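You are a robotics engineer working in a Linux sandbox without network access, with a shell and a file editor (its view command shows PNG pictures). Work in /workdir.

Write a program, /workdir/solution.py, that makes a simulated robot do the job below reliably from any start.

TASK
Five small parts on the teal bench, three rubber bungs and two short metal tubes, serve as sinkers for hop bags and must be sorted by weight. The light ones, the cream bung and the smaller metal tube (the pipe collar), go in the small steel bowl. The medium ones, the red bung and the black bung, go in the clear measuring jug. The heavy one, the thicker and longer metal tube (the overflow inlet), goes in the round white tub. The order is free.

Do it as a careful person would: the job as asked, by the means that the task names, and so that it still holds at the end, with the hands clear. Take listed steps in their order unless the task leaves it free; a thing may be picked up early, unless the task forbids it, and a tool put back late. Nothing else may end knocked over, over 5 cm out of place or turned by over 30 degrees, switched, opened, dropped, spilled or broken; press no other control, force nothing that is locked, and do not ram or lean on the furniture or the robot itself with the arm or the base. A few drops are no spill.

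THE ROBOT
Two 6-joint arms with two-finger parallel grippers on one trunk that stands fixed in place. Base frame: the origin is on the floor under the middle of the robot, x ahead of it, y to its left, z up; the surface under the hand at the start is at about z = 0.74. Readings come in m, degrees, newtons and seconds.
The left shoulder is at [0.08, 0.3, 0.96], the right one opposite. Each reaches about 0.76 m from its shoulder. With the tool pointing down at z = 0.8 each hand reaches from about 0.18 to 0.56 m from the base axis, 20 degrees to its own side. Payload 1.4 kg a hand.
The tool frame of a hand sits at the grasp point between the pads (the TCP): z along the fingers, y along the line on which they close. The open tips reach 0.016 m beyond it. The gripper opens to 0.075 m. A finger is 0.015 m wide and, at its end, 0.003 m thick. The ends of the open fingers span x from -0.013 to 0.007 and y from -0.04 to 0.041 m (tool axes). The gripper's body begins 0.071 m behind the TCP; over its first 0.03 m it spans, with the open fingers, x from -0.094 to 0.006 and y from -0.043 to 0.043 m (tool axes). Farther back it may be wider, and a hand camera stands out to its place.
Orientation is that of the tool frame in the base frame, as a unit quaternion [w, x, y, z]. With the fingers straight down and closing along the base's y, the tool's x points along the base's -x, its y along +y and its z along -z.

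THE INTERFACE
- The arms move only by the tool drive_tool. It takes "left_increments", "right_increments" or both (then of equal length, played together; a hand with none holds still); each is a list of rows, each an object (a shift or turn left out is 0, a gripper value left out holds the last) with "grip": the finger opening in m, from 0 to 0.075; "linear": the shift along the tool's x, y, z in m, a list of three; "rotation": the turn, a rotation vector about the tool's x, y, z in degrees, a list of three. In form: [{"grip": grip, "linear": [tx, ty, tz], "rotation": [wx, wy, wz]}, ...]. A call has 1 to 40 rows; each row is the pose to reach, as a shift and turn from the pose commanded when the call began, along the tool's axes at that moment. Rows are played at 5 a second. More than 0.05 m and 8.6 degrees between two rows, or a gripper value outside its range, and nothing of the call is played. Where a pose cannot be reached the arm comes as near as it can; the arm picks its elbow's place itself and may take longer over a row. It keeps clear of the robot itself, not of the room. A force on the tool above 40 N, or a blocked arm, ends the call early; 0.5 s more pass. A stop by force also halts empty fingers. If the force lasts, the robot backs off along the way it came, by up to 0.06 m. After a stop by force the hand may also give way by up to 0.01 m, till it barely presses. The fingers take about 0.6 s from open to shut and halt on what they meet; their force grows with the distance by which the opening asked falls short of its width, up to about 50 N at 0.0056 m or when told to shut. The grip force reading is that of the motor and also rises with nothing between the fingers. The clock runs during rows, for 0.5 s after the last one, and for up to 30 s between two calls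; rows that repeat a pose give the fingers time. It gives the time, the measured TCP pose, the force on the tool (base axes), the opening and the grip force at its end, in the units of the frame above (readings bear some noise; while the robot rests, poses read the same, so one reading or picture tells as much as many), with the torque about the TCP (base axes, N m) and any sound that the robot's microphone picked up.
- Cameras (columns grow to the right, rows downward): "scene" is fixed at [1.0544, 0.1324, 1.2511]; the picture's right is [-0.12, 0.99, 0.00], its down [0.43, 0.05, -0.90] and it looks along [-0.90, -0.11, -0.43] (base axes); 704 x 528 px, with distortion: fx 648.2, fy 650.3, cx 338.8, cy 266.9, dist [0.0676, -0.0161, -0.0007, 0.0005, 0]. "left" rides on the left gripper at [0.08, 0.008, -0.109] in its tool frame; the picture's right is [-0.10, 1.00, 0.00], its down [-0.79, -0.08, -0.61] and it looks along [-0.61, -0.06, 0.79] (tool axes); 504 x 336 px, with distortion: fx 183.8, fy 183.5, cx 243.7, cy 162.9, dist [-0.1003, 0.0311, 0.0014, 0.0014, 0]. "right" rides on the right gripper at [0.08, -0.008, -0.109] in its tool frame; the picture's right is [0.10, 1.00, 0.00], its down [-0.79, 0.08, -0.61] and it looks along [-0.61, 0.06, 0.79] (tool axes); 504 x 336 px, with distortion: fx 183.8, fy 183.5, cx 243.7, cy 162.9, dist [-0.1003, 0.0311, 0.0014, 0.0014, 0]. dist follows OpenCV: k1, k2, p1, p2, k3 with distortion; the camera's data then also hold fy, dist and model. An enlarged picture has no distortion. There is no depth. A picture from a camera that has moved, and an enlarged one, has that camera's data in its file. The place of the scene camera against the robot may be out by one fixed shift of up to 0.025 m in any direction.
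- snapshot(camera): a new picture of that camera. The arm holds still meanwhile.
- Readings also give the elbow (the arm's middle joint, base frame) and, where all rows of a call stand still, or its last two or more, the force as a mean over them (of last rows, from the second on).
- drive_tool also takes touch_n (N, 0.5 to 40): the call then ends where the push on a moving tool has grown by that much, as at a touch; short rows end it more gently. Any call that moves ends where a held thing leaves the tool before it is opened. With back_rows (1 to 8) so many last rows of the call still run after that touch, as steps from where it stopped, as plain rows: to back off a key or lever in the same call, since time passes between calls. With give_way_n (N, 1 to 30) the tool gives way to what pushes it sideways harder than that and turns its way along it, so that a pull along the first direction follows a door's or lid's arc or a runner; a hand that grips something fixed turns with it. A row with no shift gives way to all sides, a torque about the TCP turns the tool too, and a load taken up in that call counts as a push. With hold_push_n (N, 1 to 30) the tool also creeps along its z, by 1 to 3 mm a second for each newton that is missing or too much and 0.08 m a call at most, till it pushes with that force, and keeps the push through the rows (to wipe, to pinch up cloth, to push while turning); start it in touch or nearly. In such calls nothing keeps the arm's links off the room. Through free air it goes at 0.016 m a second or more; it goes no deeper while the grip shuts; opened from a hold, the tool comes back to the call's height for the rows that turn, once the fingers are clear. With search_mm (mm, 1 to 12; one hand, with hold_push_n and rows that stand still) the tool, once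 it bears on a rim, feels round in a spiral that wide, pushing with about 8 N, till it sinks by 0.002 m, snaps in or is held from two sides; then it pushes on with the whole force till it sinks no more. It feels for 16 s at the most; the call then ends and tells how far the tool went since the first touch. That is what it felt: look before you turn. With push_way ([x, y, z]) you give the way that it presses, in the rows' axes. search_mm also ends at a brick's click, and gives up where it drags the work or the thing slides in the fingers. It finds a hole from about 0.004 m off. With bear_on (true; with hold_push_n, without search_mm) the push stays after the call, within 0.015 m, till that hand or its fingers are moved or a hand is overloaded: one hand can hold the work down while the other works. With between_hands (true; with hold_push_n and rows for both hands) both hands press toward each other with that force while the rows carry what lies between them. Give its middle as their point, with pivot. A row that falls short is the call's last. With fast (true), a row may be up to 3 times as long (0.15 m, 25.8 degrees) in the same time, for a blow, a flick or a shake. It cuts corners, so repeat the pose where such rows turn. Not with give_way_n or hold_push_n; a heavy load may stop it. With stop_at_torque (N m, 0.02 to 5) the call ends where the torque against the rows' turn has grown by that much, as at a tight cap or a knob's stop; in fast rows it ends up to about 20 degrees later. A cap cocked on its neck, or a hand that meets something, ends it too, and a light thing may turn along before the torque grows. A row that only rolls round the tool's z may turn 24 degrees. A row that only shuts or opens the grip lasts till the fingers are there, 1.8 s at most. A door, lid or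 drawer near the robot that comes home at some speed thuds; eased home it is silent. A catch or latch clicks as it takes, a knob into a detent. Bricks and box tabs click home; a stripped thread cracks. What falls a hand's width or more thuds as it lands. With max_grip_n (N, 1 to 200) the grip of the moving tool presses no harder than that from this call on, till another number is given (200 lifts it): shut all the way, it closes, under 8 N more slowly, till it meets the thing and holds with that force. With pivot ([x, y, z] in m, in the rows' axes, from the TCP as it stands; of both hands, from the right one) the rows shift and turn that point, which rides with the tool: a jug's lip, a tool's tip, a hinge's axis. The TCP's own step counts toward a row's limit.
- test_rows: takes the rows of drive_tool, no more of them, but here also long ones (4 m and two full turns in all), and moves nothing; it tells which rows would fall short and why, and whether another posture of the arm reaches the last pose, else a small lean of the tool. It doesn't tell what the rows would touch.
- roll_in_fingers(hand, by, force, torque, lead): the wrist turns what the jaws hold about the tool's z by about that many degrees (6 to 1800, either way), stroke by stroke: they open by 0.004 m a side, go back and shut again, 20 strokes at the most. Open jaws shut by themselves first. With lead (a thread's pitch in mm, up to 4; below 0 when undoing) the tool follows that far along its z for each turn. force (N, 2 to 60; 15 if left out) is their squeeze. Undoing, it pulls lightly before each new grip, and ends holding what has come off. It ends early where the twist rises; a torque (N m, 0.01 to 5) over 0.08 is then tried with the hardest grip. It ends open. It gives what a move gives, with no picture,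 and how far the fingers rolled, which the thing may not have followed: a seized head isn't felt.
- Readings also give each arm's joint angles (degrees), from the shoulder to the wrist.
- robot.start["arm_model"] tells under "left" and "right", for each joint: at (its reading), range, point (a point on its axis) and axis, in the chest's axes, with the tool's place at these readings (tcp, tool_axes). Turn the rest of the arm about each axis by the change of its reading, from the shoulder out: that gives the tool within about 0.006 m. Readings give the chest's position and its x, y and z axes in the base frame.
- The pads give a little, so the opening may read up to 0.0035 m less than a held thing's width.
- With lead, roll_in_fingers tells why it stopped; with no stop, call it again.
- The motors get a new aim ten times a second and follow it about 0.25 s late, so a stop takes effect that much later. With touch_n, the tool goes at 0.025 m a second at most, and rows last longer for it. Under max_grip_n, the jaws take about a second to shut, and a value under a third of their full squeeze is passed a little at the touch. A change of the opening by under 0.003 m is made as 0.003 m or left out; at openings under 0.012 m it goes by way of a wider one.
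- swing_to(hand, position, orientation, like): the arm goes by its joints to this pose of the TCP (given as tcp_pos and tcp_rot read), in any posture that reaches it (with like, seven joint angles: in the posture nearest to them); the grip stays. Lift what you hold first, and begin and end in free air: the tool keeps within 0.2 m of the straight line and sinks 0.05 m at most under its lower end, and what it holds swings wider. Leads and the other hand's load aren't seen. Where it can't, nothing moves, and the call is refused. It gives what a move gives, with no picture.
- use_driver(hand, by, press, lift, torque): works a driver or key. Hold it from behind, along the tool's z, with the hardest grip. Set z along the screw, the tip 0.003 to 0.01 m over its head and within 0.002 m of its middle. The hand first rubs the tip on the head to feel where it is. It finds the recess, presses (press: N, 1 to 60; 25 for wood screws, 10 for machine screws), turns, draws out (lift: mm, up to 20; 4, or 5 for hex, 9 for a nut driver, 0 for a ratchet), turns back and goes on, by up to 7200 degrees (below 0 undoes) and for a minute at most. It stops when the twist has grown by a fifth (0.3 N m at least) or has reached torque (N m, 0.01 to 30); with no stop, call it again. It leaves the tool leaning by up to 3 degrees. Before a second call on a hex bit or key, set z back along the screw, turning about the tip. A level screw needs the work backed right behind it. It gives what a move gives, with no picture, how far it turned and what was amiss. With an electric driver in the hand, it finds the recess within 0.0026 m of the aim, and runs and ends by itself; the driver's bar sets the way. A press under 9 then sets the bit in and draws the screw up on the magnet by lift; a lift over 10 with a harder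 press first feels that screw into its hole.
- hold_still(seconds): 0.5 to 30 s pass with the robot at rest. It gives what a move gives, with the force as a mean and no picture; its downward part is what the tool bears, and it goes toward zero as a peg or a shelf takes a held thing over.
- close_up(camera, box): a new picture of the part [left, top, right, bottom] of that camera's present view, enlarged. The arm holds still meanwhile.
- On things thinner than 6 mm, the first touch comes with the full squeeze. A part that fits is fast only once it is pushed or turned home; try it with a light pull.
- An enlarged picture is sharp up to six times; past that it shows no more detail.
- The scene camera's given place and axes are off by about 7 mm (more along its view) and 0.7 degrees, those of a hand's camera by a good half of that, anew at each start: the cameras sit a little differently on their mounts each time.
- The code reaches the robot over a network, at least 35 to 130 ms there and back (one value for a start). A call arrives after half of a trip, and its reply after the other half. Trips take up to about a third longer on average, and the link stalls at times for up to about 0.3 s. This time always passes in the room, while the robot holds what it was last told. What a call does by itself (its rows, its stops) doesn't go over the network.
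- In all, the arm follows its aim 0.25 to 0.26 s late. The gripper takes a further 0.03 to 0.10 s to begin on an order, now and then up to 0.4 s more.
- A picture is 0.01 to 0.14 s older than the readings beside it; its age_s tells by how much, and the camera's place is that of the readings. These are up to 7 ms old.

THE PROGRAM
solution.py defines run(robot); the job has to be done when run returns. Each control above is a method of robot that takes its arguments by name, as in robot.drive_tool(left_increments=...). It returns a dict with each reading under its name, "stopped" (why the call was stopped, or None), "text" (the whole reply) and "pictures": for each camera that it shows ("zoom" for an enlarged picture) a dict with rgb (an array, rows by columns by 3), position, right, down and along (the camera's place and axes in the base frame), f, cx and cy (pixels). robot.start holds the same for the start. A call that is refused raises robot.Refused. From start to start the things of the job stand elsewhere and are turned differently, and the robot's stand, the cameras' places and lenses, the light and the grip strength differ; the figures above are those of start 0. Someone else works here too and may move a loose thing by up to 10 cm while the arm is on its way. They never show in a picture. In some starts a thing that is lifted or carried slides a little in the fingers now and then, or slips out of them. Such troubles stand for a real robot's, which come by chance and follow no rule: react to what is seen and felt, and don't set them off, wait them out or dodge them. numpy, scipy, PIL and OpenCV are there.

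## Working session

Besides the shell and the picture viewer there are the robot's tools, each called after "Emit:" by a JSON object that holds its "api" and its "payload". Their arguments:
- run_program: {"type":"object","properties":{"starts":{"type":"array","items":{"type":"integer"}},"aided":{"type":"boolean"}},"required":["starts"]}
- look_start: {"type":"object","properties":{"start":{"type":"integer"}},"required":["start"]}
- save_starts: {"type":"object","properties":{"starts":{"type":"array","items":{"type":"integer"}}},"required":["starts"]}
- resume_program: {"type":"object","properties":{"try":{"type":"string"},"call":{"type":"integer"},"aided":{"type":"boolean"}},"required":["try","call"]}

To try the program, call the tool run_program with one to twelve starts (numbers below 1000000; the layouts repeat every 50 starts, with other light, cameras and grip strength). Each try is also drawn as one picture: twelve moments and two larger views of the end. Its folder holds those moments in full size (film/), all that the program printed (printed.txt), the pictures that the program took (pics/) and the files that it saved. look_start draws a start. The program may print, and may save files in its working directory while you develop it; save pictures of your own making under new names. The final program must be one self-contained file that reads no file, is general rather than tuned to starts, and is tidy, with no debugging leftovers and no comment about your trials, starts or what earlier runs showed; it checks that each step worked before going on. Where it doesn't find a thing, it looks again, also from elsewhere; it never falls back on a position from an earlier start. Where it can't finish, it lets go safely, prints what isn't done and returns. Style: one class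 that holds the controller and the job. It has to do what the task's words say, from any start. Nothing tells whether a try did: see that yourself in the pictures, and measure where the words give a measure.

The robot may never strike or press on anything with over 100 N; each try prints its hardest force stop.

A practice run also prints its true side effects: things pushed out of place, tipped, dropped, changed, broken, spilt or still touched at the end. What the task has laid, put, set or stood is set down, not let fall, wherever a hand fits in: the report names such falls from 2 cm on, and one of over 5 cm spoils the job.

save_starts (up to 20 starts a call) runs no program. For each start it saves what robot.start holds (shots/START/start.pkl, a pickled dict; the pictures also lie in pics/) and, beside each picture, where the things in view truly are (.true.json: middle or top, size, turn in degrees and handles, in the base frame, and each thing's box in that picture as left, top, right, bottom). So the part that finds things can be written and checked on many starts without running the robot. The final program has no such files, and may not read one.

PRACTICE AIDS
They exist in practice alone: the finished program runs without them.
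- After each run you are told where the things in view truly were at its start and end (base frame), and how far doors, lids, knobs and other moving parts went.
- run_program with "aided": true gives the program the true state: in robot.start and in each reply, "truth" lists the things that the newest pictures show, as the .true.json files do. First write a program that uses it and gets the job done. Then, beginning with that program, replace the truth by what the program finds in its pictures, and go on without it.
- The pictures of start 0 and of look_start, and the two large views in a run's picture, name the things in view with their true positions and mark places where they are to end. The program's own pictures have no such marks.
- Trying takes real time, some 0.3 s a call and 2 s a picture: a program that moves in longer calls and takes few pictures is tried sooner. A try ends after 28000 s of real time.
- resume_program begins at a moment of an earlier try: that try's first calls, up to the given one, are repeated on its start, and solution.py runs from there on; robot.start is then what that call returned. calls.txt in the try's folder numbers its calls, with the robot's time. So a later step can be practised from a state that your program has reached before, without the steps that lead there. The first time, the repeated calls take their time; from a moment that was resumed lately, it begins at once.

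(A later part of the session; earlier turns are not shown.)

```bash
cd /workdir; sed -n 1,400p src/b_class.py
```

```text
def camera(arm, place, axes):
    return SimpleNamespace(place=place, axes=axes, **arm.lens)


def camera_axes(picture):
    axes = np.transpose([picture[key] for key in ("right", "down", "along")])
    return Rotation.from_matrix(axes).as_matrix()


def find_tips(arm, views):
    """The fingertips in the tool frame, each with the pixel at which the views show it."""
    teal = np.percentile([view.teal for view in views], 90, axis=0).astype(np.float32)
    steps = np.arange(-16, 16, 0.25)
    tips, tops = [], []
    for side in (-1, 1):
        tip = np.array([0.004, side * (views[0].opening / 2 + 0.0025), 0.0155])
        guess = project(camera(arm, *true_mount(arm, arm.errors)), tip)
        finger = sample(teal, guess + np.stack(np.meshgrid(steps, steps), -1)) < 0
        top = finger.any(1).argmax()
        if 0 < top < len(steps) - 12 and 0 < finger[top + 12].sum() < 40:
            tips.append((tip, guess + [steps[finger[top + 12]].mean(), steps[top]]))
            tops.append(steps[top])
    return tips if tips and np.ptp(tops) < 3 else []


def hide_hand(view):
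    """Mark the hand, what it holds and the picture's border as telling nothing."""
    arm = view.arm
    own = camera(arm, *true_mount(arm, arm.errors))
    hidden = np.zeros_like(view.labels)
    for piece in hand_pieces(view.opening)[:4] + ([arm.load.points] if arm.load else []):
        cv2.fillConvexPoly(hidden, cv2.convexHull(project(own, piece).astype(np.int32)), 1)
    hidden[[0, -1]] = hidden[:, [0, -1]] = 1
    view.labels[cv2.dilate(hidden, np.ones((9, 9))) > 0] = UNKNOWN


def arm_misfit(arm, views, errors):
    """How badly these errors of an arm explain its views, in spreads; six per view first."""
    places, axes = true_camera(arm, np.array([view.joints for view in views]), errors)
    strays = np.c_[[view.place for view in views] - places,
                   turn_between(axes, np.array([view.axes for view in views]))]
    own = camera(arm, *true_mount(arm, errors))
    tips = [project(own, tip) - pixel for tip, pixel in arm.tips]
    home = true_tool(arm, arm.home[None], errors)[0][0] - arm.tcp
    return np.r_[(strays / VIEW_SPREAD).ravel(), np.ravel(tips) / 0.7, home / 0.005,
                 errors / ERROR_SPREAD]


# ---------------------------------------------------------------- the controller

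class Sorter:
    """Controls both arms and does the job. A step that fails raises RuntimeError."""

    def __init__(self, robot):
        self.robot = robot
        self.reading = robot.start
        self.arms = [self.new_arm("left", 1), self.new_arm("right", -1)]
        self.vessels = {name: self.new_thing(name, **facts) for name, facts in VESSELS.items()}
        self.parts = [self.new_thing(name, **facts) for name, facts in PARTS.items()]
        self.jug = self.vessels["measuring jug"]
        self.things = sorted([*self.vessels.values(), *self.parts], key=lambda t: -t.size[1])
        self.survey, self.views = [], []

    def new_arm(self, name, side):
        model, picture = self.reading["arm_model"][name], self.reading["pictures"][name]
        chest, chest_axes = (np.array(self.reading[key]) for key in ("chest position", "chest axes"))
        points = chest + np.array(model["point"])[JOINTS] @ chest_axes
        limits = np.array(model["range"])[JOINTS] + [6, -6]
        limits[2, 0] = 35
        arm = SimpleNamespace(
            name=name, side=side, home=np.radians(model["at"])[JOINTS], limits=np.radians(limits),
            point=points, foot=points[0], axis=unit(np.array(model["axis"])[JOINTS] @ chest_axes),
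            tcp=chest + model["tcp"] @ chest_axes,
            tool=Rotation.from_matrix((model["tool_axes"] @ chest_axes).T).as_matrix(),
            lens=dict(focal=np.array([picture["f"], picture["fy"]]), distortion=picture["dist"],
                      centre=np.array([picture["cx"], picture["cy"]])),
            errors=np.zeros(len(ERROR_SPREAD)), tips=[], load=None)
        tcp, tool = self.tool(arm)
        arm.mount = SimpleNamespace(place=(picture["position"] - tcp) @ tool,
                                    axes=tool.T @ camera_axes(picture))
        return arm

    @staticmethod
    def new_thing(name, size, looks=None, postures=("upright",), colours=(), **facts):
        """A vessel or part. Its state is lost, found (on the bench), held or sorted."""
        return SimpleNamespace(name=name, size=size, looks=looks or (*size, 0), shiny=bool(looks),
                               postures=postures, posture=postures[0], colours=colours,
                               state="lost", place=None, origin=None, views=[], **facts)

    # ------------------------------------------------------------ readings and moves

    def tool(self, arm):
        """The tool's place and axes as the robot reads them."""
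        w, x, y, z = self.reading[f"{arm.name}_tcp_rot"]
        return (np.array(self.reading[f"{arm.name}_tcp_pos"]),
                Rotation.from_quat([x, y, z, w]).as_matrix())

    def joints(self, arm):
        tcp, tool = self.tool(arm)
        return inverse(arm, tcp[None], tool[None])[0]

    def pose(self, arm):
        (tcp,), (tool,) = true_tool(arm, self.joints(arm), arm.errors)
        heading = np.degrees(np.arctan2(-tool[0, 1], tool[1, 1]))
        pitch = np.degrees(np.arctan2(tool[:2, 2] @ directions(heading), -tool[2, 2]))
        return np.r_[tcp, heading, pitch]

    def opening(self, arm):
        return self.reading[f"{arm.name}_gripper_width"]

    def load_middle(self, arm):
        (tcp,), (tool,) = true_tool(arm, self.joints(arm), arm.errors)
        return tcp + tool @ arm.load.points.mean(0)

    def rows(self, arm, joints):
        """Rows from where the tool is read, so that each call makes up for the last one's lag."""
        tcp, tool = self.tool(arm)
        places, frames = forward(arm, joints)[:2]
        turns = np.degrees(turn_between(tool, frames) @ tool)
        return [dict(linear=shift.tolist(), rotation=rotation.tolist())
                for shift, rotation in zip((places - tcp) @ tool, turns)]

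    def allowed(self, arm, poses):
        """Whether the arm can go through these poses and stay clear of the robot."""
        joints, reached = joints_for(arm, poses)
        if not reached.all():
            return False
        rows = self.rows(arm, joints[np.linspace(0, len(joints) - 1, 16).astype(int)])
        return "fall short" not in self.robot.test_rows(**{f"{arm.name}_increments": rows})["text"]

    def play(self, arm, rows, **options):
        """One call of the drive, checked for a lost load and for a stop."""
        self.reading = self.robot.drive_tool(**{f"{arm.name}_increments": rows}, **options)
        if arm.load and self.opening(arm) < arm.load.width / 2:
            part = self.unload(arm, "lost")
            raise RuntimeError(f"the {part.name} slipped out of the fingers")
        if "out of reach" in self.reading["text"]:
            raise RuntimeError(f"the {arm.name} arm fell short")
        if self.reading["stopped"]:
            raise RuntimeError(f"the {arm.name} arm was stopped: {self.reading['stopped']}")

    def drive(self, arm, poses):
        """Go through these poses with a soft start and stop, and slowly with a load."""
        joints = np.r_[self.joints(arm), joints_for(arm, poses)[0]]
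        places, frames = forward(arm, joints)[:2]
        shifts = np.linalg.norm(np.diff(places, axis=0), axis=1)
        turns = np.c_[np.linalg.norm(turn_between(frames[:-1], frames[1:]), axis=1),
                      np.abs(np.diff(joints, axis=0))].max(1)
        efforts = np.maximum(shifts / (0.03 if arm.load else 0.04), np.degrees(turns) / 7)
        marks = np.r_[0, np.cumsum(efforts + 1e-6)]
        phases = np.linspace(0, np.pi, int(1.6 * marks[-1]) + 2)[1:]
        stops = marks[-1] * (1 - np.cos(phases)) / 2
        joints = np.transpose([np.interp(stops, marks, column) for column in joints.T])
        for leg in batches(joints, 35):
            rows = self.rows(arm, leg)
            self.play(arm, rows + rows[-1:])

    def grip(self, arm, opening):
        self.play(arm, [dict(grip=float(opening))] * 3, max_grip_n=GRIP_FORCE)

    def rise(self, arm, least=0.0):
        """Go straight up till the hand and its load are clear of all things."""
        pose = self.pose(arm)
        top = max(self.clear_heights(pose[None], self.bulk(arm))[0], pose[2] + least)
        if top > pose[2] + 0.005:
            column = np.linspace(pose, np.r_[pose[:2], top, pose[3:]], 9)[1:]
            self.drive(arm, np.array([self.within_reach(arm, step) for step in column]))

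    def travel(self, arm, goal, cruise=0.0):
        """Go to the goal above all things, and on the way no lower than cruise."""
        self.rise(arm)
        for path in self.routes(arm, goal, cruise):
            if self.allowed(arm, path):
                self.drive(arm, path)
                return
        raise RuntimeError(f"the {arm.name} arm has no clear way")

    def descend(self, arm, goal):
        """Lower straight to the goal in short steps, till it is there or rests on something."""
        for _ in range(int((self.pose(arm)[2] - goal[2]) / 0.008) + 8):
            pose = self.pose(arm)
            above, beside = pose[2] - goal[2], np.linalg.norm(pose[:2] - goal[:2])
            if abs(above) < 0.0015 and beside < 0.002:
                return
            step = goal.copy()
            step[2] = max(goal[2], pose[2] - (0.012 if beside < 0.004 else 0.004))
            self.drive(arm, step[None])
            if self.reading[f"{arm.name}_force"][2] > TOUCH_FORCE:
                pose = self.pose(arm)
                pose[2] += max(0.002, pose[2] - step[2])
                self.drive(arm, pose[None])
                return

    def park(self, arm):
        goal = np.multiply(PARK, [1, arm.side, 1, arm.side, 1])
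        if np.linalg.norm(self.pose(arm)[:3] - goal[:3]) > 0.04:
            self.travel(arm, goal, OVERHEAD)

    def other(self, arm):
        return next(other for other in self.arms if other is not arm)

    # ------------------------------------------------------------ seeing

    def steady_picture(self, arm):
        """A picture of the hand's camera, taken once the arm has stopped swaying."""
        for _ in range(4):
            picture = self.robot.snapshot(camera=arm.name)["pictures"][arm.name]
            tcp, tool = self.tool(arm)
            if np.linalg.norm(picture["position"] - tcp - tool @ arm.mount.place) < 0.0015:
                break
            self.play(arm, [{}] * 3)
        return picture

    def new_view(self, arm, picture=None):
        picture = picture or self.steady_picture(arm)
        tool = camera_axes(picture) @ arm.mount.axes.T
        joints = inverse(arm, (picture["position"] - tool @ arm.mount.place)[None], tool[None])[0]
        (place,), (axes,) = true_camera(arm, joints, arm.errors)
        view = camera(arm, place, axes)
        view.arm, view.joints, view.opening = arm, joints[0], self.opening(arm)
        view.teal, view.labels = classify(picture["rgb"])
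        return view

    def tie(self, free, pairs, reach, stride):
        """Match pairs of views, and fit the free views' poses and their arms' errors to that."""
        matches = [match for pair in pairs if (match := match_patterns(*pair, reach, stride))]
        arms = [arm for arm in self.arms if any(view.arm is arm for view in free)]
        unknowns = [(arm, len(ERROR_SPREAD)) for arm in arms] + [(view, 6) for view in free]
        ends = np.cumsum([count for _, count in unknowns])
        columns = {id(item): np.arange(end - count, end) for (item, count), end in zip(unknowns, ends)}
        fixed = ends[-1] + np.arange(6)
        for tolerance in 0.004 * np.maximum(1, reach / 2.0 ** np.arange(1, 7)):
            normal, pull = np.zeros((ends[-1] + 6,) * 2), np.zeros(ends[-1] + 6)
            for match in matches:
                misfit, slope = match_misfit(match)
                weight = tolerance / (tolerance ** 2 + (misfit ** 2).sum(1, keepdims=True))
                slope = (slope * weight[..., None]).reshape(-1, 12)
                both = np.r_[columns.get(id(match.first), fixed), columns.get(id(match.second), fixed)]
                normal[np.ix_(both, both)] += slope.T @ slope
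                pull[both] -= slope.T @ (misfit * weight).ravel()
            for arm in arms:
                views = [view for view in self.views + free if view.arm is arm]
                misfit = arm_misfit(arm, views, arm.errors)
                slope = np.zeros((len(misfit), len(pull)))
                for column, nudge in zip(columns[id(arm)], 1e-5 * np.eye(len(ERROR_SPREAD))):
                    slope[:, column] = (arm_misfit(arm, views, arm.errors + nudge) - misfit) / 1e-5
                for i, view in enumerate(views):
                    slope[6 * i + np.arange(6), columns.get(id(view), fixed)] = 1 / VIEW_SPREAD
                normal += slope.T @ slope
                pull -= slope.T @ misfit
            step = np.linalg.solve(normal[:-6, :-6], pull[:-6])
            for arm in arms:
                arm.errors = arm.errors + step[columns[id(arm)]]
            for view in free:
                shift, rotation = step[columns[id(view)]].reshape(2, 3)
                view.place, view.axes = view.place + shift, turn(rotation) @ view.axes
        for view in free:
            draw_pattern(view)
        return matches

    def calibrate(self):
        """Look the bench over with both hands; learn the arms' errors and find all things."""
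        views = [self.new_view(arm, self.robot.start["pictures"][arm.name]) for arm in self.arms]
        for arm in self.arms:
            for lookout in self.lookouts(arm):
                self.attempt(self.travel, arm, lookout)
                views.append(self.new_view(arm))
            self.attempt(self.park, arm)
            arm.tips = find_tips(arm, [view for view in views if view.arm is arm])
        for view in views:
            draw_pattern(view)
        for reach in (30, 12, 4):
            self.tie(views, combinations(views, 2), reach, 20)
        for view in views:
            hide_hand(view)
        self.survey, self.views = views, list(views)
        for thing in self.things:
            thing.views = list(views)
            self.seek(thing)
            if thing.state == "found":
                thing.origin = thing.place[:2].copy()

    @staticmethod
    def lookouts(arm):
        return np.multiply(LOOKOUTS, [1, arm.side, 1, arm.side, 1])

    def look(self, arm):
        """Take a picture, tie it to the earlier ones and bring all things up to date.
        Shiny things seen from low down mirror the bench, so such a view tells nothing of them."""
        view = self.new_view(arm)
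        draw_pattern(view)
        partners = sorted(self.views, key=lambda old: -np.vdot(old.cover, view.cover))[:4]
        for reach in (9, 3):
            matches = self.tie([view], [(view, old) for old in partners], reach, 12)
        hide_hand(view)
        if sum(len(match.rays) for match in matches) > 30:
            self.views.append(view)
            del self.views[len(self.survey):-45]
        for thing in self.things:
            if thing.shiny and view.place[2] < BENCH + 0.085:
                continue
            if thing.state == "found":
                self.follow(thing, view)
            elif thing.state == "lost":
                thing.views = thing.views[-5:] + [view]
                self.seek(thing)
        return view

    def follow(self, thing, view):
        """Check a thing against a new view: it is there still, has been moved or is gone."""
        sight = view.place - np.r_[thing.place[:2], BENCH]
        if unit(sight)[2] < 0.45 and np.linalg.norm(sight) > 0.2:
            return
        borne, belied, _ = evidence(view, thing, thing.place[None], thing.posture).sum((1, 2))
        if belied > 0.15:
            stays = rate([view], thing, thing.place[None], thing.posture)[0]
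            score, place, posture = self.search(thing, [view], 0.12)
            moved = np.linalg.norm(place[:2] - thing.place[:2])
            if score > max(stays + 0.15, min(0.5, 0.25 + 25 * moved)):
                thing.views = [view]
                self.settle(thing, place, posture)
                return
            if belied > borne:
                thing.state, thing.views = "lost", []
                return
        if borne > 0.2:
            thing.views = thing.views[-7:] + [view]
            self.settle(thing, refine(thing.views, thing, thing.place, thing.posture), thing.posture)
            if len(thing.views) < 5:  # So few views leave its posture in doubt.
                self.locate(thing, thing.views, 0.012)

    def seek(self, thing):
        """Search a lost thing's views, round its last place first."""
        if thing.place is not None and self.locate(thing, thing.views, 0.12):
            return
        if len(thing.views) > 2:
            self.locate(thing, thing.views, None)

    def locate(self, thing, views, within, least=0.45):
        """Search these views for a thing, and take its place from them if they show it."""
        score, place, posture = self.search(thing, views, within)
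        if score > least:
            thing.views = list(views)
            self.settle(thing, place, posture)
        return score > least

    def settle(self, thing, place, posture):
        """Note where a thing stands; what is in it goes along."""
        for part in self.parts:
            if part.state == "sorted" and part.goal == thing.name:
                part.place[:2] += place[:2] - thing.place[:2]
        thing.state, thing.place, thing.posture = "found", place, posture
        if thing is self.jug:
            thing.handle = handle_gaps(thing.views, thing)

    def search(self, thing, views, within):
        """The best score, place and posture for a thing within a distance of its last place,
        or anywhere."""
        radius = thing.looks[0]
        step = max(0.003, radius / 8)
        x0, x1, y0, y1 = WORK_AREA
        grid = np.moveaxis(np.mgrid[x0:x1:step, y0:y1:step], 0, -1)
        vacant = np.ones(grid.shape[:2], bool)
        if within:
            vacant &= np.linalg.norm(grid - thing.place[:2], axis=-1) < within
        for other in self.things:
            if other is not thing and other.state == "found":
                vacant &= gap_to(other, grid) > radius / 3
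        best = -np.inf, thing.place, thing.posture
        for posture in thing.postures:
            level = solid(thing, np.zeros((1, 3)), posture)[0][0, 2] + thing.looks[3]
            points = np.dstack([grid, np.full(vacant.shape, level)])
            labels = np.array([labels_at(view, project(view, points)) for view in views])
            filled = (labels == TEAL).sum(0) <= 0.25 * (labels > TEAL).sum(0)
            depth = step * cv2.distanceTransform(np.uint8(filled), cv2.DIST_L2, 5)
            likely = (vacant & np.isin(labels, thing.colours or (RED, LIGHT, DARK)).any(0)
                      & (depth > 0.5 * radius) & (depth < 1.4 * radius + step))
            yaws = np.arange(0, 360 if posture != thing.postures[0] else 180, 15)
            yaws = yaws if posture == "lying" else yaws[:1]
            places = np.c_[np.repeat(grid[likely], len(yaws), 0), np.tile(yaws, likely.sum())]
            if not len(places):
                continue
            rough = np.concatenate([rate(views, thing, some, posture, step, 4)
                                    for some in batches(places, 1000)])
            places = places[np.argsort(-rough)[:300]]
            scores = rate(views, thing, places, posture, step) - self.doubt(thing, places, posture)
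            place = refine(views, thing, places[scores.argmax()], posture)
            (score,) = (rate(views, thing, place[None], posture)
                        - self.doubt(thing, place[None], posture))
            if score > best[0]:
                best = score, place, posture
            if score > 0.8 and not within:
                break
        return best

    def doubt(self, thing, places, posture):
        """What speaks against these places: an odd posture, or that the first survey already
        showed something else there."""
        odd = 0.05 * (posture != thing.postures[0])
```

```bash
cd /workdir; sed -n 400,800p src/b_class.py
```

```text
        odd = 0.05 * (posture != thing.postures[0])
        if thing.origin is None:
            return odd
        _, bare, shown = sum(evidence(view, thing, places, posture) for view in self.survey).sum(-1)
        taken = np.maximum(0, 1 - bare / (shown + 0.2))
        for known in [thing, *self.parts]:
            if known.origin is not None:
                span = max(known.size[2], 2 * known.size[1])
                taken *= np.linalg.norm(places[:, :2] - known.origin, axis=1) > span
        return odd + 0.6 * taken

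    def sight(self, arm, thing):
        """Look for a lost thing from above its last place."""
        distance, bearing = polar(arm, thing.place)
        for short, swing in ((0.03, 0), (0.09, 15 * arm.side), (0.0, -15 * arm.side)):
            spot = arm.foot[:2] + max(0.25, distance - short) * directions(bearing + swing)
            lookout = np.r_[spot, OVERHEAD + 0.02, bearing + swing, 10]
            self.travel(arm, self.within_reach(arm, lookout), OVERHEAD)
            self.look(arm)
            if thing.state == "found":
                return
        raise RuntimeError(f"the {thing.name} is not in sight")

    def tour(self, stride=1):
        """Take the hands round their lookouts, and yield the arm at each one."""
        for arm in sorted(self.arms, key=lambda arm: arm.side * self.pose(arm)[1]):
            self.park(self.other(arm))
            for lookout in self.lookouts(arm)[::stride]:
                if self.attempt(self.travel, arm, lookout, OVERHEAD):
                    yield arm

    def look_for(self, things):
        """Look from ever new places till none of these things is lost."""
        tour = self.tour()
        while any(thing.state == "lost" for thing in things) and (arm := next(tour, None)):
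            self.look(arm)

    # ------------------------------------------------------------ planning

    def bulk(self, arm, opening=None):
        """Points on the hand and its load, in the tool frame."""
        pieces = hand_pieces(self.opening(arm) if opening is None else opening)
        return np.concatenate(pieces + ([arm.load.points] if arm.load else []))

    def lowest(self, poses, bulk, margin, hollow=None, ignore=None):
        """How low each pose can be taken from above and keep the margin from all things.
        Vessels count as filled, but for the hollow one."""
        if len(poses) > 100:
            return np.concatenate([self.lowest(some, bulk, margin, hollow, ignore)
                                   for some in batches(poses, 100)])
        offsets = bulk @ tool_axes(poses).transpose(0, 2, 1)
        xy = poses[:, None, :2] + offsets[..., :2]
        heights = np.where(xy[..., 0] < PLATFORM_FRONT + margin, PLATFORM_TOP + margin,
                           BENCH + FLOOR_GAP)
        for thing in self.things:
            if thing is ignore or thing.place is None or thing.state == "held":
                continue
            gaps = gap_to(thing, xy) - (0.1 if thing.state == "lost" and not thing.colours else 0)
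            if thing.state == "sorted":
                gaps += margin - 0.001
            near = gaps < margin + (HANDLE_REACH - thing.size[1] if thing is self.jug else 0)
            radii = gaps[near] + thing.size[1]
            tops = np.full(len(radii), tallness(thing) + margin)
            if thing is self.jug:
                x, y = (xy[near] - thing.place[:2]).T
                bearings = np.rint(np.degrees(np.arctan2(y, x)) / 5).astype(int)
                aside = [radii * np.sin(np.radians(np.minimum(90, thing.handle[(bearings + i) % 72])))
                         for i in (0, 36)]
                tops *= ((gaps[near] < margin) | (aside[0] < 0.012 + margin)
                         | ((aside[1] < 0.02 + margin) & (radii < SPOUT_REACH + margin)))
            if thing is hollow:
                inside = radii + margin < thing.hollow[0][-1]
                tops[inside] = np.interp(radii[inside] + margin, *thing.hollow) + FLOOR_GAP
            heights[near] = np.maximum(heights[near], BENCH + tops)
        return (heights - offsets[..., 2]).max(1)

    def clear_heights(self, poses, bulk):
        return self.lowest(poses, bulk, TRAVEL_MARGIN) + 0.015

    @staticmethod
    def within_reach(arm, pose):
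        """The pose, leaned outward and drawn in as little as the arm needs to reach it."""
        bearing = polar(arm, pose)[1]
        changes = sorted(product(range(0, 45, 3), (0, 0.5, 1), (0, 0.03, 0.06, 0.1, 0.15)),
                         key=lambda change: np.dot(change, (1, 30, 500)))
        poses = np.array([pose + np.r_[-draw * directions(bearing), 0, swing * (bearing - pose[3]), lean]
                          for lean, swing, draw in changes])
        return poses[joints_for(arm, poses)[1].argmax()]

    def routes(self, arm, goal, cruise):
        """Arcs round the arm's foot to the goal, each as low as is clear; the best first."""
        start, bulk = self.pose(arm), self.bulk(arm)
        along = np.linspace(0, 1, 25)[:, None]
        ends = [np.r_[polar(arm, pose), pose[3:]] for pose in (start, goal)]
        routes = []
        for bend, lean in product((0, -0.05, -0.1, -0.15, 0.05), (0, 15, 30)):
            arc = (1 - along) * ends[0] + along * ends[1] + np.sin(np.pi * along) * [bend, 0, 0, lean]
            path = np.c_[arm.foot[:2] + arc[:, :1] * directions(arc[:, 1]), 0 * along, arc[:, 2:]]
            way = np.r_[0, np.cumsum(np.linalg.norm(np.diff(path * [1, 1, 0, 0.001, 0.001], axis=0), axis=1))]
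            heights = np.minimum(cruise, np.minimum(start[2] + 2 * way, goal[2] + 2 * (way[-1] - way)))
            heights = np.maximum(heights, self.clear_heights(path, bulk))
            heights[[0, -1]] = np.maximum(heights[[0, -1]], [start[2], goal[2]])
            heights = (heights - 1.5 * np.abs(way - way[:, None])).max(1)
            path[:, 2] = np.minimum(np.maximum.accumulate(heights),
                                    np.maximum.accumulate(heights[::-1])[::-1])
            cost = way[-1] + 2 * path[:, 2].max() + abs(bend) + 0.002 * lean
            for vessel in self.vessels.values():
                if arm.load and vessel.name != arm.load.part.goal and vessel.place is not None:
                    cost += 8 * way[-1] * np.mean(gap_to(vessel, path[:, :2]) < 0.03)
            routes.append((cost, np.r_[np.linspace(start, path[0], 5)[1:-1], path,
                                       np.linspace(path[-1], goal, 5)[1:]]))
        return [path for _, path in sorted(routes, key=lambda route: route[0])]

    def choose(self, arm, poses, hovers, openings, costs, earlier, ask):
        """The cheapest pose that the arm can come down to from its hover height, or None.
        An earlier choice is kept unless another is clearly better."""
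        if earlier:
            costs = costs + np.minimum(1.5, np.abs(poses - earlier.pose) @ [60, 60, 0, 0.1, 0.1])
        feasible = np.flatnonzero(np.isfinite(costs))
        if not len(feasible):
            return None
        poses, tops = poses[feasible], poses[feasible]
        tops[:, 2] = hovers[feasible]
        costs = costs[feasible] + np.maximum(strain(arm, poses), strain(arm, tops + [0, 0, 0.01, 0, 0]))
        for k in np.argsort(costs)[:min(25, np.isfinite(costs).sum())]:
            if not ask or self.allowed(arm, np.linspace(tops[k], poses[k], 4)):
                return SimpleNamespace(pose=poses[k], hover=tops[k], opening=openings[feasible[k]],
                                       cost=costs[k])
        return None

    def plan_grasp(self, arm, part, pitch, earlier=None, ask=True):
        """A grasp with room all round, near this pitch and near the arm's own heading."""
        bearing = polar(arm, part.place)[1]
        aim = solid(part, part.place[None], part.posture)[0][0]
        if part.posture == "lying":
            headings = part.place[2] + np.arange(-720, 720, 15 if part.postures is BUNG else 180)
        else:
            headings = np.arange(-165, 180, 15)
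            aim[2] += part.size[2] / 2 * (part.posture == "upright")
        headings = headings[(np.abs(headings - bearing) < 110) & (np.abs(headings) < 170)]
        pitches = np.array([-25, -15, -8, 0, 10, 20, 30, 38, 44, 50, 55])
        options = []
        for heading, gap in product(headings, (0.013, 0.007)):
            width = np.ptp(skin(part)[:, :2] @ directions(heading + 90))
            opening = min(WIDE_OPEN, width + 2 * gap)
            bulk = np.concatenate(hand_pieces(opening))
            poses = np.array([(0, 0, 0, heading, lean) for lean in pitches], float)
            axes = tool_axes(poses)
            poses[:, :3] = aim - axes @ [-0.003, 0, -0.005]
            sunk = np.maximum(0, BENCH + FLOOR_GAP - poses[:, 2] - (axes[:, 2] @ bulk.T).min(1))
            poses[:, :3] += axes[:, :, 2] * (sunk / axes[:, 2, 2])[:, None]
            room = sum(self.lowest(poses, bulk, margin, ignore=part) < poses[:, 2] + 1e-4
                       for margin in (0.0005, 0.003, 0.006, 0.010, 0.016))
            askew = (part.posture == "lying") * np.sin(np.radians(2 * (heading - part.place[2]))) ** 2
            costs = (np.array([np.inf, 12, 5, 2, 0.7, 0])[room] + 2 * (gap < 0.01) + 8 * askew
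                     + np.abs(pitches - pitch) / 30 + 0.2 * np.maximum(0, pitches - 40)
                     + abs(heading - bearing) / 90)
            hovers = np.maximum(poses[:, 2] + 0.05, self.clear_heights(poses, bulk))
            options.append((poses, hovers, np.full(len(poses), opening), costs))
        return self.choose(arm, *map(np.concatenate, zip(*options)), earlier, ask)

    def plan_release(self, arm, vessel, earlier=None):
        """The pose from which the load has the least way to fall into the vessel."""
        load = arm.load
        opening = min(WIDE_OPEN, load.width + 0.009)
        bulk = self.bulk(arm, opening)
        shallow = vessel.size[2] < 0.06
        first = shallow and sum(part.goal == vessel.name and part.state != "sorted"
                                for part in self.parts) > 1
        bearing = polar(arm, vessel.place)[1]
        grid = np.array(list(product(
            np.arange(-0.024, 0.025, 0.012 if shallow else 0.004),
            np.arange(-0.028, 0.029, 0.004) if shallow else [0],
            15 * round(bearing / 15) + np.arange(-45, 46, 15), np.arange(0, 56, 5))))
        poses = np.c_[np.zeros((len(grid), 3)), grid[:, 2:]]
        axes = tool_axes(poses)
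        spots = grid[:, :1] * directions(grid[:, 2]) + grid[:, 1:2] * directions(grid[:, 2] + 90)
        middles = axes @ load.points.mean(0)
        poses[:, :2] = vessel.place[:2] + spots - middles[:, :2]
        poses[:, 2] = self.lowest(poses, bulk, vessel.margin, hollow=vessel)
        cargo = poses[:, None, :3] + load.points @ axes.transpose(0, 2, 1)
        within = gap_to(vessel, cargo[..., :2]).max(1) < -0.003 - vessel.margin
        costs = (100 * (poses[:, 2] + middles[:, 2]) + np.abs(grid[:, 2] - bearing) / 90
                 + np.abs(grid[:, 3] - load.pitch) / (20 if shallow else 100)
                 + 15 * np.linalg.norm(spots, axis=1)
                 + 150 * first * np.abs(np.abs(grid[:, 1]) - 0.016))
        costs[~within] = np.inf
        return self.choose(arm, poses, self.clear_heights(poses, bulk), np.full(len(poses), opening),
                           costs, earlier, True)

    def plan_rest(self, arm, wish, earlier=None):
        """A pose that sets the load down on free bench near the wished point."""
        load = arm.load
        opening = min(WIDE_OPEN, load.width + 0.012)
        bulk = self.bulk(arm, opening)
        spots = wish + np.mgrid[-0.12:0.121:0.02, -0.12:0.121:0.02].reshape(2, -1).T
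        poses = np.array([(*spot, 0, polar(arm, spot)[1], load.pitch) for spot in spots])
        poses[:, 2] = self.lowest(poses, bulk, 0.01)
        points = np.dstack([spots[:, None] + 0.04 * directions(np.arange(0, 360, 30)),
                            np.full((len(spots), 12), BENCH)])
        bare = np.any([labels_at(view, project(view, points)) == TEAL for view in self.views], 0)
        costs = (200 * poses[:, 2] + 20 * np.linalg.norm(spots - wish, axis=1)
                 + 3 * (self.lowest(poses, bulk, 0.03) > poses[:, 2] + 0.005) + 20 * (1 - bare.mean(1)))
        return self.choose(arm, poses, self.clear_heights(poses, bulk) + 0.02,
                           np.full(len(poses), opening), costs, earlier, True)

    @staticmethod
    def reaching_pitch(arm, vessel):
        """The pitch at which the arm best reaches over the vessel, or None."""
        distance, bearing = polar(arm, vessel.place)
        spot = arm.foot[:2] + (distance - 0.005) * directions(bearing)
        poses = np.array([(*spot, BENCH + vessel.size[2] + 0.075, bearing, pitch)
                          for pitch in range(0, 56, 5)])
        costs = strain(arm, poses) + poses[:, 4] / 50
        return poses[costs.argmin(), 4] if np.isfinite(costs.min()) else None

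    def choose_arm(self, part, vessel):
        """The arm for a part, its grasp and the pitch that suits the vessel."""
        options = []
        for arm in self.arms:
            need = self.reaching_pitch(arm, vessel)
            pitch = 15 if need is None or vessel is self.jug else max(need, 15)
            grasp = self.plan_grasp(arm, part, pitch, ask=False)
            if grasp:
                options.append((grasp.cost + (20 if need is None else need / 20), arm, grasp, pitch))
        if not options:
            raise RuntimeError(f"no hand can get at the {part.name}")
        return min(options, key=lambda option: option[0])[1:]

    # ------------------------------------------------------------ the job

    def approach(self, arm, thing, planner):
        """Come down to the planner's pose, looking and planning anew at every stage."""
        plan, lowered, missed = None, False, np.inf
        for _ in range(8):
            view = self.look(arm)
            if thing and arm.load and not any(view is proof for proof in thing.views):
                self.look(self.other(arm))
            if thing and thing.state == "lost":
                if np.linalg.norm(thing.place[:2] - missed) < 0.005:
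                    thing.state = "found"  # It was missed here before, and yet was there.
                else:
                    missed = thing.place[:2].copy()
                    self.sight(arm, thing)
            plan = planner(plan)
            if plan is None:
                raise RuntimeError(f"the {arm.name} hand finds no room")
            off = self.pose(arm) - plan.pose
            leeway = 0.015 if not lowered else 0.01 if arm.load else 0.006
            astray = np.linalg.norm(off[:2]) > leeway or np.abs(off[3:]).max() > 4
            if lowered and not astray:
                return plan, off[2]
            self.rise(arm)
            if not arm.load and abs(self.opening(arm) - plan.opening) > 0.003:
                self.grip(arm, plan.opening)
            lowered = not astray and self.pose(arm)[2] < plan.hover[2] + 0.03
            if lowered:
                self.descend(arm, plan.pose)
            else:
                self.travel(arm, plan.hover)
        raise RuntimeError(f"the {arm.name} hand doesn't get to its place")

    def pick(self, arm, part, grasp, pitch):
        self.park(self.other(arm))
        self.rise(arm)
        self.grip(arm, WIDE_OPEN)
        overhead = self.within_reach(arm, np.r_[grasp.hover[:2], max(OVERHEAD, grasp.hover[2]),
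                                                grasp.hover[3:]])
        self.travel(arm, overhead, OVERHEAD)
        plan, above = self.approach(arm, part, lambda old: self.plan_grasp(arm, part, pitch, old))
        if above > 0.006:
            raise RuntimeError(f"something keeps the hand off the {part.name}")
        self.grip(arm, 0)
        (tcp,), (tool,) = true_tool(arm, self.joints(arm), arm.errors)
        points = (skin(part) - tcp) @ tool
        points[:, 1] -= points[:, 1].mean()
        width = np.ptp(points[:, 1])
        if not 0.6 * width < self.opening(arm) < width + 0.006:
            self.grip(arm, plan.opening)
            part.state, part.views = "lost", []
            raise RuntimeError(f"the fingers missed the {part.name}")
        arm.load = SimpleNamespace(part=part, points=points, width=width, pitch=plan.pose[4],
                                   heading=plan.pose[3])
        part.state = "held"
        self.rise(arm, 0.04)

    def unload(self, arm, state):
        """Note that the load has left the hand, and where."""
        part = arm.load.part
        yaw = part.place[2] + self.pose(arm)[3] - arm.load.heading
        part.state, part.place, part.views = state, np.r_[self.load_middle(arm)[:2], yaw], []
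        arm.load = None
        return part

    def let_go(self, arm, opening, state):
        self.unload(arm, state)
        self.grip(arm, opening)
        self.rise(arm, 0.04)

    def put_in(self, arm, vessel):
        part = arm.load.part
        plan, above = self.approach(arm, vessel, lambda old: self.plan_release(arm, vessel, old))
        if above > 0.035 or self.load_middle(arm)[2] > BENCH + vessel.size[2] + 0.005:
            vessel.state, vessel.views = "lost", []
            raise RuntimeError(f"something keeps the hand out of the {vessel.name}")
        self.grip(arm, 0)
        self.let_go(arm, plan.opening, "sorted")
        self.check_sorted(part, [self.look(arm)], 0.15)

    def put_down(self, arm, wish):
        plan, _ = self.approach(arm, None, lambda old: self.plan_rest(arm, wish, old))
        self.let_go(arm, plan.opening, "lost")
        self.look(arm)

    def put_down_here(self, arm):
        goal = self.pose(arm)
        goal[2] = self.lowest(goal[None], self.bulk(arm), 0)[0]
        self.descend(arm, goal)
        self.let_go(arm, min(WIDE_OPEN, arm.load.width + 0.012), "lost")

    def free_hands(self):
        """Set what a hand still holds back down, and take the hands up."""
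        for arm in self.arms:
            self.rise(arm)
            if arm.load:
                self.put_down(arm, arm.load.part.place[:2])

    def sort(self, part):
        """One try to get a part into its vessel, or else to where the other arm can take it."""
        vessel = self.vessels[part.goal]
        self.free_hands()
        self.look_for([part, *self.vessels.values()])
        if vessel.state == "lost":
            raise RuntimeError(f"the {vessel.name} is nowhere to be seen")
        if part.state == "lost":
            if part.place is None or gap_to(vessel, part.place[:2]) > 0:
                raise RuntimeError(f"the {part.name} is nowhere to be seen")
            print(f"The {part.name} left the hand over the {vessel.name} and isn't on the bench.")
            part.state = "sorted"
            return
        arm, grasp, pitch = self.choose_arm(part, vessel)
        self.pick(arm, part, grasp, pitch)
        if self.reaching_pitch(arm, vessel) is None:
            self.put_down(arm, np.array(BETWEEN_ARMS))
        else:
            self.put_in(arm, vessel)

    def check_sorted(self, part, views, within):
        if self.locate(part, views, within, 0.65):
            raise RuntimeError(f"the {part.name} lies outside the {part.goal}")

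    def inspect(self):
        """Look the bench over once more: no part may be left on it."""
        views = [self.look(arm) for arm in self.tour(2)]
        for part in self.parts:
            self.check_sorted(part, views, None)

    def attempt(self, step, *arguments):
        try:
            step(*arguments)
            return True
        except (RuntimeError, self.robot.Refused) as setback:
            print(f"Setback: {setback}.")
            return False

    def unsorted(self):
        return [part for part in self.parts if part.state != "sorted"]

    def work(self):
        self.calibrate()
        for _ in range(3):
            for part in self.unsorted():
                for _ in range(3):
                    if part.state != "sorted":
                        self.attempt(self.sort, part)
            if not self.unsorted() and self.attempt(self.inspect):
                break
        self.attempt(self.free_hands)
        for arm in self.arms:
            if arm.load:
                self.attempt(self.put_down_here, arm)
            self.attempt(self.park, arm)
        for part in self.unsorted():
            print(f"Not done: the {part.name} is not in the {part.goal}.")


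def run(robot):
    Sorter(robot).work()
```

```bash
cd /workdir; cat src/harness.py; cat src/build.sh; cat src/replay.py; cat src/ev_events.sh
```

```text
# ======================= DEV HARNESS =======================
import pickle as _pickle, time as _time, traceback as _tb
np.set_printoptions(suppress=True, precision=3, linewidth=200)
_NAMES = {'pipe collar': 'pipe collar', 'overflow inlet': 'overflow inlet', 'weighing bowl': 'steel bowl', 'measuring jug': 'measuring jug', 'grist tub': 'white tub'}
def _truth_update(T, r):
    for o in r.get('truth', []):
        n = _NAMES.get(o['name'])
        if o['name'] == 'rubber bung':
            n = {36: 'cream bung', 42: 'red bung', 48: 'black bung'}.get(round(max(o['size']) * 1000))
        if n: T[n] = o
class _Spy:
    def __init__(s, robot):
        s.robot = robot; s.start = robot.start; s.Refused = robot.Refused; s.log = [('start', {}, robot.start)]; s.T = {}; s.out = []; s.clock = 0; s.sorter = None; s.rng = np.random.default_rng()
        _truth_update(s.T, robot.start)
    def say(s, *a):
        s.out.append(f'[{len(s.log)-1:3d} t={s.clock:6.1f}] ' + ' '.join(str(x) for x in a))
    def inject(s, name, kw):
        if name != 'drive_tool' or not _DROP or s.sorter is None: return kw
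        for a in s.sorter.arms:
            key = a.name + '_increments'
            if a.load and key in kw and 'linear' in kw[key][0] and len(kw[key]) > 3:
                p = a.load.part
                if not hasattr(p, '_drop'): p._drop = int(s.rng.choice([2, 2, 2, 2])) if s.rng.random() < _DROP else 0
                p._drop -= 1
                if p._drop == 0:
                    m = int(s.rng.integers(max(2, int(0.25 * len(kw[key]))), max(3, int(0.7 * len(kw[key])))))
                    rows = [dict(r) for r in kw[key][:m]]
                    rows += [dict(rows[-1])]
                    rows[-2]['grip'] = min(0.075, a.load.width + 0.012)
                    r = s.robot.drive_tool(**{key: rows}); s.say('   INJECTED DROP', p.name, r[a.name + '_tcp_pos'], r['stopped'], [l for l in r['text'].split('\n') if 'sound' in l.lower() or 'heard' in l.lower()])
                    return {key: [dict(grip=0.0)] * 3}
        return kw
    def __getattr__(s, name):
        def call(**kw):
            kw = s.inject(name, kw)
            r = getattr(s.robot, name)(**kw); s.log.append((name, kw, r)); s.clock = r.get('clock', s.clock)
            old = dict(s.T); _truth_update(s.T, r)
            for n in old:
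                d = np.array(s.T[n]['centre']) - old[n]['centre']
                held = [a for a in s.sorter.arms if a.load and a.load.part.name == n] if getattr(s, 'sorter', None) else []
                if held and held[0].name + '_tcp_pos' in r:
                    w, x, y, z = r[held[0].name + '_tcp_rot']; R = Rotation.from_quat([x, y, z, w]).as_matrix()
                    s.sorter.reading = r
                    (tcp,), (R,) = true_tool(held[0], s.sorter.joints(held[0]), held[0].errors)
                    e = (np.array(s.T[n]['centre']) - tcp) @ R - held[0].load.points.mean(0)
                    prev = getattr(held[0].load, '_e', None)
                    if prev is None or np.linalg.norm(e - prev) > 0.003:
                        held[0].load._e = e; s.say('      in hand', n, (1000 * e).round(), 'w', r[held[0].name + '_gripper_width'], s.T[n]['centre'], s.T[n].get('tilt'))
                elif np.linalg.norm(d) > 0.002: s.say('      truth', n, old[n]['centre'], '->', s.T[n]['centre'], s.T[n].get('yaw'), s.T[n].get('tilt'))
            if name == 'test_rows' and 'fall short' in r['text']: s.say('   test_rows:', r['text'][:160].replace('\n', ' '))
            if r.get('stopped'): s.say('   STOPPED:', r['stopped'][:70])
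            snd = [l for l in r.get('text', '').split('\n') if 'sound' in l.lower() or 'heard' in l.lower()]
            if snd: s.say('   SOUND:', snd)
            return r
        return call
def _trace(spy):
    def wrap(name, after):
        f = getattr(Sorter, name)
        def g(self, *a, **k):
            t = _time.process_time()
            try: r = f(self, *a, **k)
            except Exception as e:
                if name in ('sort', 'inspect'): spy.say('!!', name, repr(e))
                raise
            m = after(self, r, *a, **k)
            if m is not None: spy.say(name, m, f'({_time.process_time()-t:.1f}s)')
            return r
        setattr(Sorter, name, g)
    def things(self):
        o = []
        for t in self.things:
            if t.state in ('found', 'lost'):
                e = ''
                if t.place is not None and t.name in spy.T and t.state == 'found':
                    c = np.array(spy.T[t.name]['centre'][:2])
                    if t is self.jug: c = c + 0.0145 * directions(spy.T[t.name]['yaw'] + _JUGYAW)
                    e = '%+.0f,%+.0f' % tuple(1000 * (t.place[:2] - c))
                o.append(t.name.split()[0][:5] + ('?' if t.state == 'lost' else '*' if t.views and t.views[-1] is self._last else '.') + e)
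        return ' '.join(o)
    def looked(self, view, arm):
        self._last = view
        p, a = true_camera(arm, view.joints[None], arm.errors)
        return f"{arm.name[0]} {self.pose(arm)} stray {1000*np.linalg.norm(view.place-p[0]):.1f}mm {np.degrees(np.linalg.norm(turn_between(view.axes,a[0]))):.2f} {'tied' if view is self.views[-1] else 'FREE'} | {things(self)}"
    def calibrated(self, r):
        self._last = None
        return ' '.join(f'{a.name} tips {len(a.tips)} dq {np.degrees(a.errors[:6]).round(1)} mount {(1000*a.errors[11:14]).round(1)}' for a in self.arms) + '\n   ' + things(self) + '\n   ' + ' '.join(f'{t.name}{t.place}' for t in self.things)
    wrap('look', looked); wrap('calibrate', calibrated)
    plan = lambda self, r, *a, **k: None if k.get('ask') is False else (f'{r.pose} hover {r.hover[2]:.3f} open {r.opening:.3f} cost {r.cost:.1f}' if r else 'NONE')
    wrap('plan_grasp', plan); wrap('plan_release', plan); wrap('plan_rest', plan)
    wrap('choose_arm', lambda self, r, part, v: f'=== {part.name} {part.place} {part.posture} {r[0].name} pitch {r[2]}')
    wrap('descend', lambda self, r, arm, goal: f'off {((self.pose(arm)-goal)*[1000,1000,1000,1,1]).round(1)} F {self.reading[arm.name+"_force"]} elbow {self.reading[arm.name+"_joint angles"][3]}')
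    wrap('grip', lambda self, r, arm, o: f"{o:.3f} -> {self.opening(arm)} {self.reading[arm.name+'_gripper_force']}N")
    wrap('search', lambda self, r, thing, views, within: f'{thing.name} views {len(views)} within {within} score {r[0]:.2f} {r[1]} {r[2]}')
    wrap('sort', lambda *a: None); wrap('inspect', lambda *a: 'ok')
    release = Sorter.plan_release
    def shifted(self, arm, vessel, earlier=None):
        if _SHIFT and earlier is None and not hasattr(vessel, '_shifted') and (vessel is self.jug or spy.rng.random() < 0.7):
            vessel._shifted = True
            for _ in range(200):
                d = spy.rng.uniform(0.04, 0.1) * directions(spy.rng.uniform(0, 360)); xy = vessel.place[:2] + d
                if 0.36 < xy[0] < max(0.56, vessel.place[0]) and all(gap_to(o, xy) > vessel.size[1] + 0.005 for o in self.things if o is not vessel and o.state == 'found'):
                    self.settle(vessel, np.r_[xy, 0], 'upright') if vessel is not self.jug else None
                    vessel.place = np.r_[xy, 0]; vessel.views = []
                    spy.say('   INJECTED SHIFT', vessel.name, d); break
        return release(self, arm, vessel, earlier)
    Sorter.plan_release = shifted
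_JUGYAW = 180
def run(robot):
    spy = _Spy(robot); _trace(spy); t = _time.process_time()
    try:
        s = spy.sorter = Sorter(spy)
        getattr(s, _MODE)()
    except Exception:
        spy.say(_tb.format_exc()); print(_tb.format_exc()[-600:])
    spy.say('cpu', _time.process_time() - t)
    print('calls', len(spy.log), 'clock', spy.clock, 'cpu %.0f' % (_time.process_time() - t))
    _pickle.dump(spy.log, open('log.pkl', 'wb')); open('trace.txt', 'w').write('\n'.join(spy.out) + '\n')
#!/bin/bash
# usage: build.sh final | build.sh MODE
cd /workdir/src
cat a_head.py b_class.py > sol.py
if [ "$1" = final ]; then cp sol.py ../solution.py; else (cat sol.py; echo "_MODE = '$1'; _DROP = ${2:-0}; _SHIFT = ${3:-0}"; cat harness.py) > ../solution.py; fi
python -c "import ast;ast.parse(open('/workdir/solution.py').read())"
"""Feed a logged run back to the program: checks that it makes the same calls; reports peak memory."""
import sys,pickle,tracemalloc,time,numpy as np,resource
sys.path.insert(0,'/workdir/src');import sol
class R:
    class Refused(Exception): pass
    def __init__(s,log): s.log=log;s.i=0;s.start=log[0][2];s.worst=0
    def __getattr__(s,name):
        def call(**kw):
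            s.i+=1;n,k,r=s.log[s.i]
            assert n==name and k.keys()==kw.keys(),(s.i,n,name)
            for key in kw:
                if key.endswith('increments'):
                    assert len(k[key])==len(kw[key]),(s.i,'rows')
                    for a,b in zip(k[key],kw[key]):
                        if 'linear' in a: s.worst=max(s.worst,np.abs(np.subtract(a['linear'],b['linear'])).max())
            return r
        return call
peak={};cpu={}
def wrap(name):
    f=getattr(sol.Sorter,name)
    def g(*a,**k):
        base=tracemalloc.get_traced_memory()[0];tracemalloc.reset_peak();t=time.process_time();r=f(*a,**k)
        peak[name]=max(peak.get(name,0),round((tracemalloc.get_traced_memory()[1]-base)/1e6));cpu[name]=round(cpu.get(name,0)+time.process_time()-t,1);return r
    setattr(sol.Sorter,name,g)
if '-m' in sys.argv:
    for n in 'search tie plan_release plan_grasp routes'.split(): wrap(n)
for d in sys.argv[1:]:
    if d=='-m': continue
    r=R(pickle.load(open(f'/workdir/runs/{d}/log.pkl','rb')))
    if '-m' in sys.argv: tracemalloc.start()
    t=time.process_time()
    try: sol.run(r);print(d,'same calls',r.i,len(r.log)-1,'worst %.2g'%r.worst,'cpu %.0f'%(time.process_time()-t))
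    except AssertionError as e: print(d,'diverged',e,'worst %.2g'%r.worst)
    print('   peak MB',peak,'cpu',cpu,'kept',round(tracemalloc.get_traced_memory()[0]/1e6),'maxrss',resource.getrusage(0).ru_maxrss//1000)
#!/bin/bash
# brief events of runs
for d in "$@"; do echo "--- $d"; grep -E "!!|SOUND|STOPPED|FREE|test_rows|Traceback" $d/trace.txt | cut -c1-150 | head -${N:-12}; python /workdir/src/moves.py $d; done
```

```bash
cd /workdir; grep -n -B14 -A14 "finds no room" runs/018_start73/trace.txt | cut -c1-230
```

```text
64-[125 t= 167.1] grip 0.000 -> 0.0168 29.2N (0.0s)
65-[126 t= 168.5]       truth pipe collar [0.603, 0.329, 0.763] -> [0.604, 0.326, 0.756] -92.0 90
66-[126 t= 168.5] grip 0.027 -> 0.027 0.0N (0.0s)
67-[128 t= 170.0] look l [ 0.594  0.33   0.83   0.197 29.381] stray 0.7mm 0.20 tied | white.+2,-1 steel*+1,+1 measu*+2,-0 black.+1,-0 red.+1,+0 overf.+2,-0 (0.5s)
68-[128 t= 170.0] search pipe collar views 1 within 0.15 score 0.24 [  0.615   0.232 151.685] lying (0.1s)
69-[129 t= 171.8] choose_arm === overflow inlet [ 0.402 -0.14  -1.213] lying right pitch 15 (0.1s)
70-[132 t= 177.5] grip 0.075 -> 0.075 0.0N (0.0s)
71-[135 t= 181.4] look r [ 0.39  -0.141  0.931 -0.733 29.623] stray 0.4mm 0.11 tied | white*+2,-1 steel.+1,+1 measu*+2,-1 black*+1,-0 red*+2,+0 overf*+2,-0 (0.5s)
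72-[136 t= 181.4] plan_grasp [ 0.395 -0.14   0.759 -1.053 30.   ] hover 0.819 open 0.052 cost 0.8 (0.0s)
73-[137 t= 183.9] grip 0.052 -> 0.0519 0.2N (0.0s)
74-[139 t= 186.1]       truth white tub [0.502, -0.262, 0.783] -> [0.549, -0.303, 0.783] 8.0 0
75-[140 t= 186.1] search white tub views 1 within 0.12 score 0.44 [ 0.551 -0.308  0.   ] upright (0.0s)
76-[140 t= 186.1] look r [ 0.398 -0.138  0.822 -1.121 30.913] stray 0.5mm 0.26 tied | white? steel.+1,+1 measu.+2,-1 black.+1,-0 red*+2,+0 overf*+2,-0 (0.4s)
77-[140 t= 186.1] plan_grasp NONE (0.0s)
78:[140 t= 186.1] !! sort RuntimeError('the right hand finds no room')
79-[145 t= 192.7] search white tub views 1 within 0.12 score 0.60 [ 0.55  -0.302  0.   ] upright (0.0s)
80-[145 t= 192.7] look r [ 0.361 -0.299  0.954 -0.27   0.75 ] stray 1.0mm 0.17 tied | white*+1,+1 steel.+1,+1 measu*+2,-0 black*+1,+0 red*+2,+1 overf*+2,-0 (0.8s)
81-[145 t= 192.7] choose_arm === overflow inlet [ 0.402 -0.14  -1.209] lying right pitch 20.0 (0.1s)
82-[146 t= 195.5] grip 0.075 -> 0.075 0.0N (0.0s)
83-[149 t= 198.1] search white tub views 2 within 0.012 score 0.69 [ 0.551 -0.306  0.   ] upright (0.0s)
84-[149 t= 198.1] look r [ 0.395 -0.142  0.929 -0.819 18.692] stray 0.2mm 0.18 tied | white*+2,-3 steel.+1,+1 measu*+2,-0 black*+1,+0 red*+2,+1 overf*+1,-0 (0.7s)
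85-[150 t= 198.1] plan_grasp [ 0.396 -0.14   0.76  -1.062 20.   ] hover 0.820 open 0.052 cost 0.3 (0.0s)
86-[151 t= 200.8] grip 0.052 -> 0.0522 0.1N (0.0s)
87-[154 t= 203.0] search white tub views 3 within 0.012 score 0.62 [ 0.551 -0.307  0.   ] upright (0.0s)
88-[154 t= 203.0] look r [ 0.398 -0.14   0.827 -0.932 20.883] stray 0.6mm 0.13 tied | white*+2,-4 steel.+1,+1 measu.+2,-0 black*+1,+0 red*+2,+1 overf*+1,-0 (0.6s)
89-[155 t= 203.0] plan_grasp [ 0.396 -0.14   0.76  -0.997 20.   ] hover 0.820 open 0.052 cost 0.3 (0.0s)
90-[161 t= 209.9] descend off [-0.3  0.1 -1.3  0.  -0. ] F [-1.0, -0.2, 1.7] elbow 117.5 (0.0s)
91-[162 t= 209.9] look r [ 0.395 -0.14   0.758 -0.969 19.975] stray 0.2mm 0.14 tied | white.+2,-4 steel.+1,+1 measu.+2,-0 black.+1,+0 red.+2,+1 overf*+1,+0 (0.4s)
92-[163 t= 209.9] plan_grasp [ 0.395 -0.14   0.76  -1.125 20.   ] hover 0.820 open 0.052 cost 0.3 (0.0s)
```

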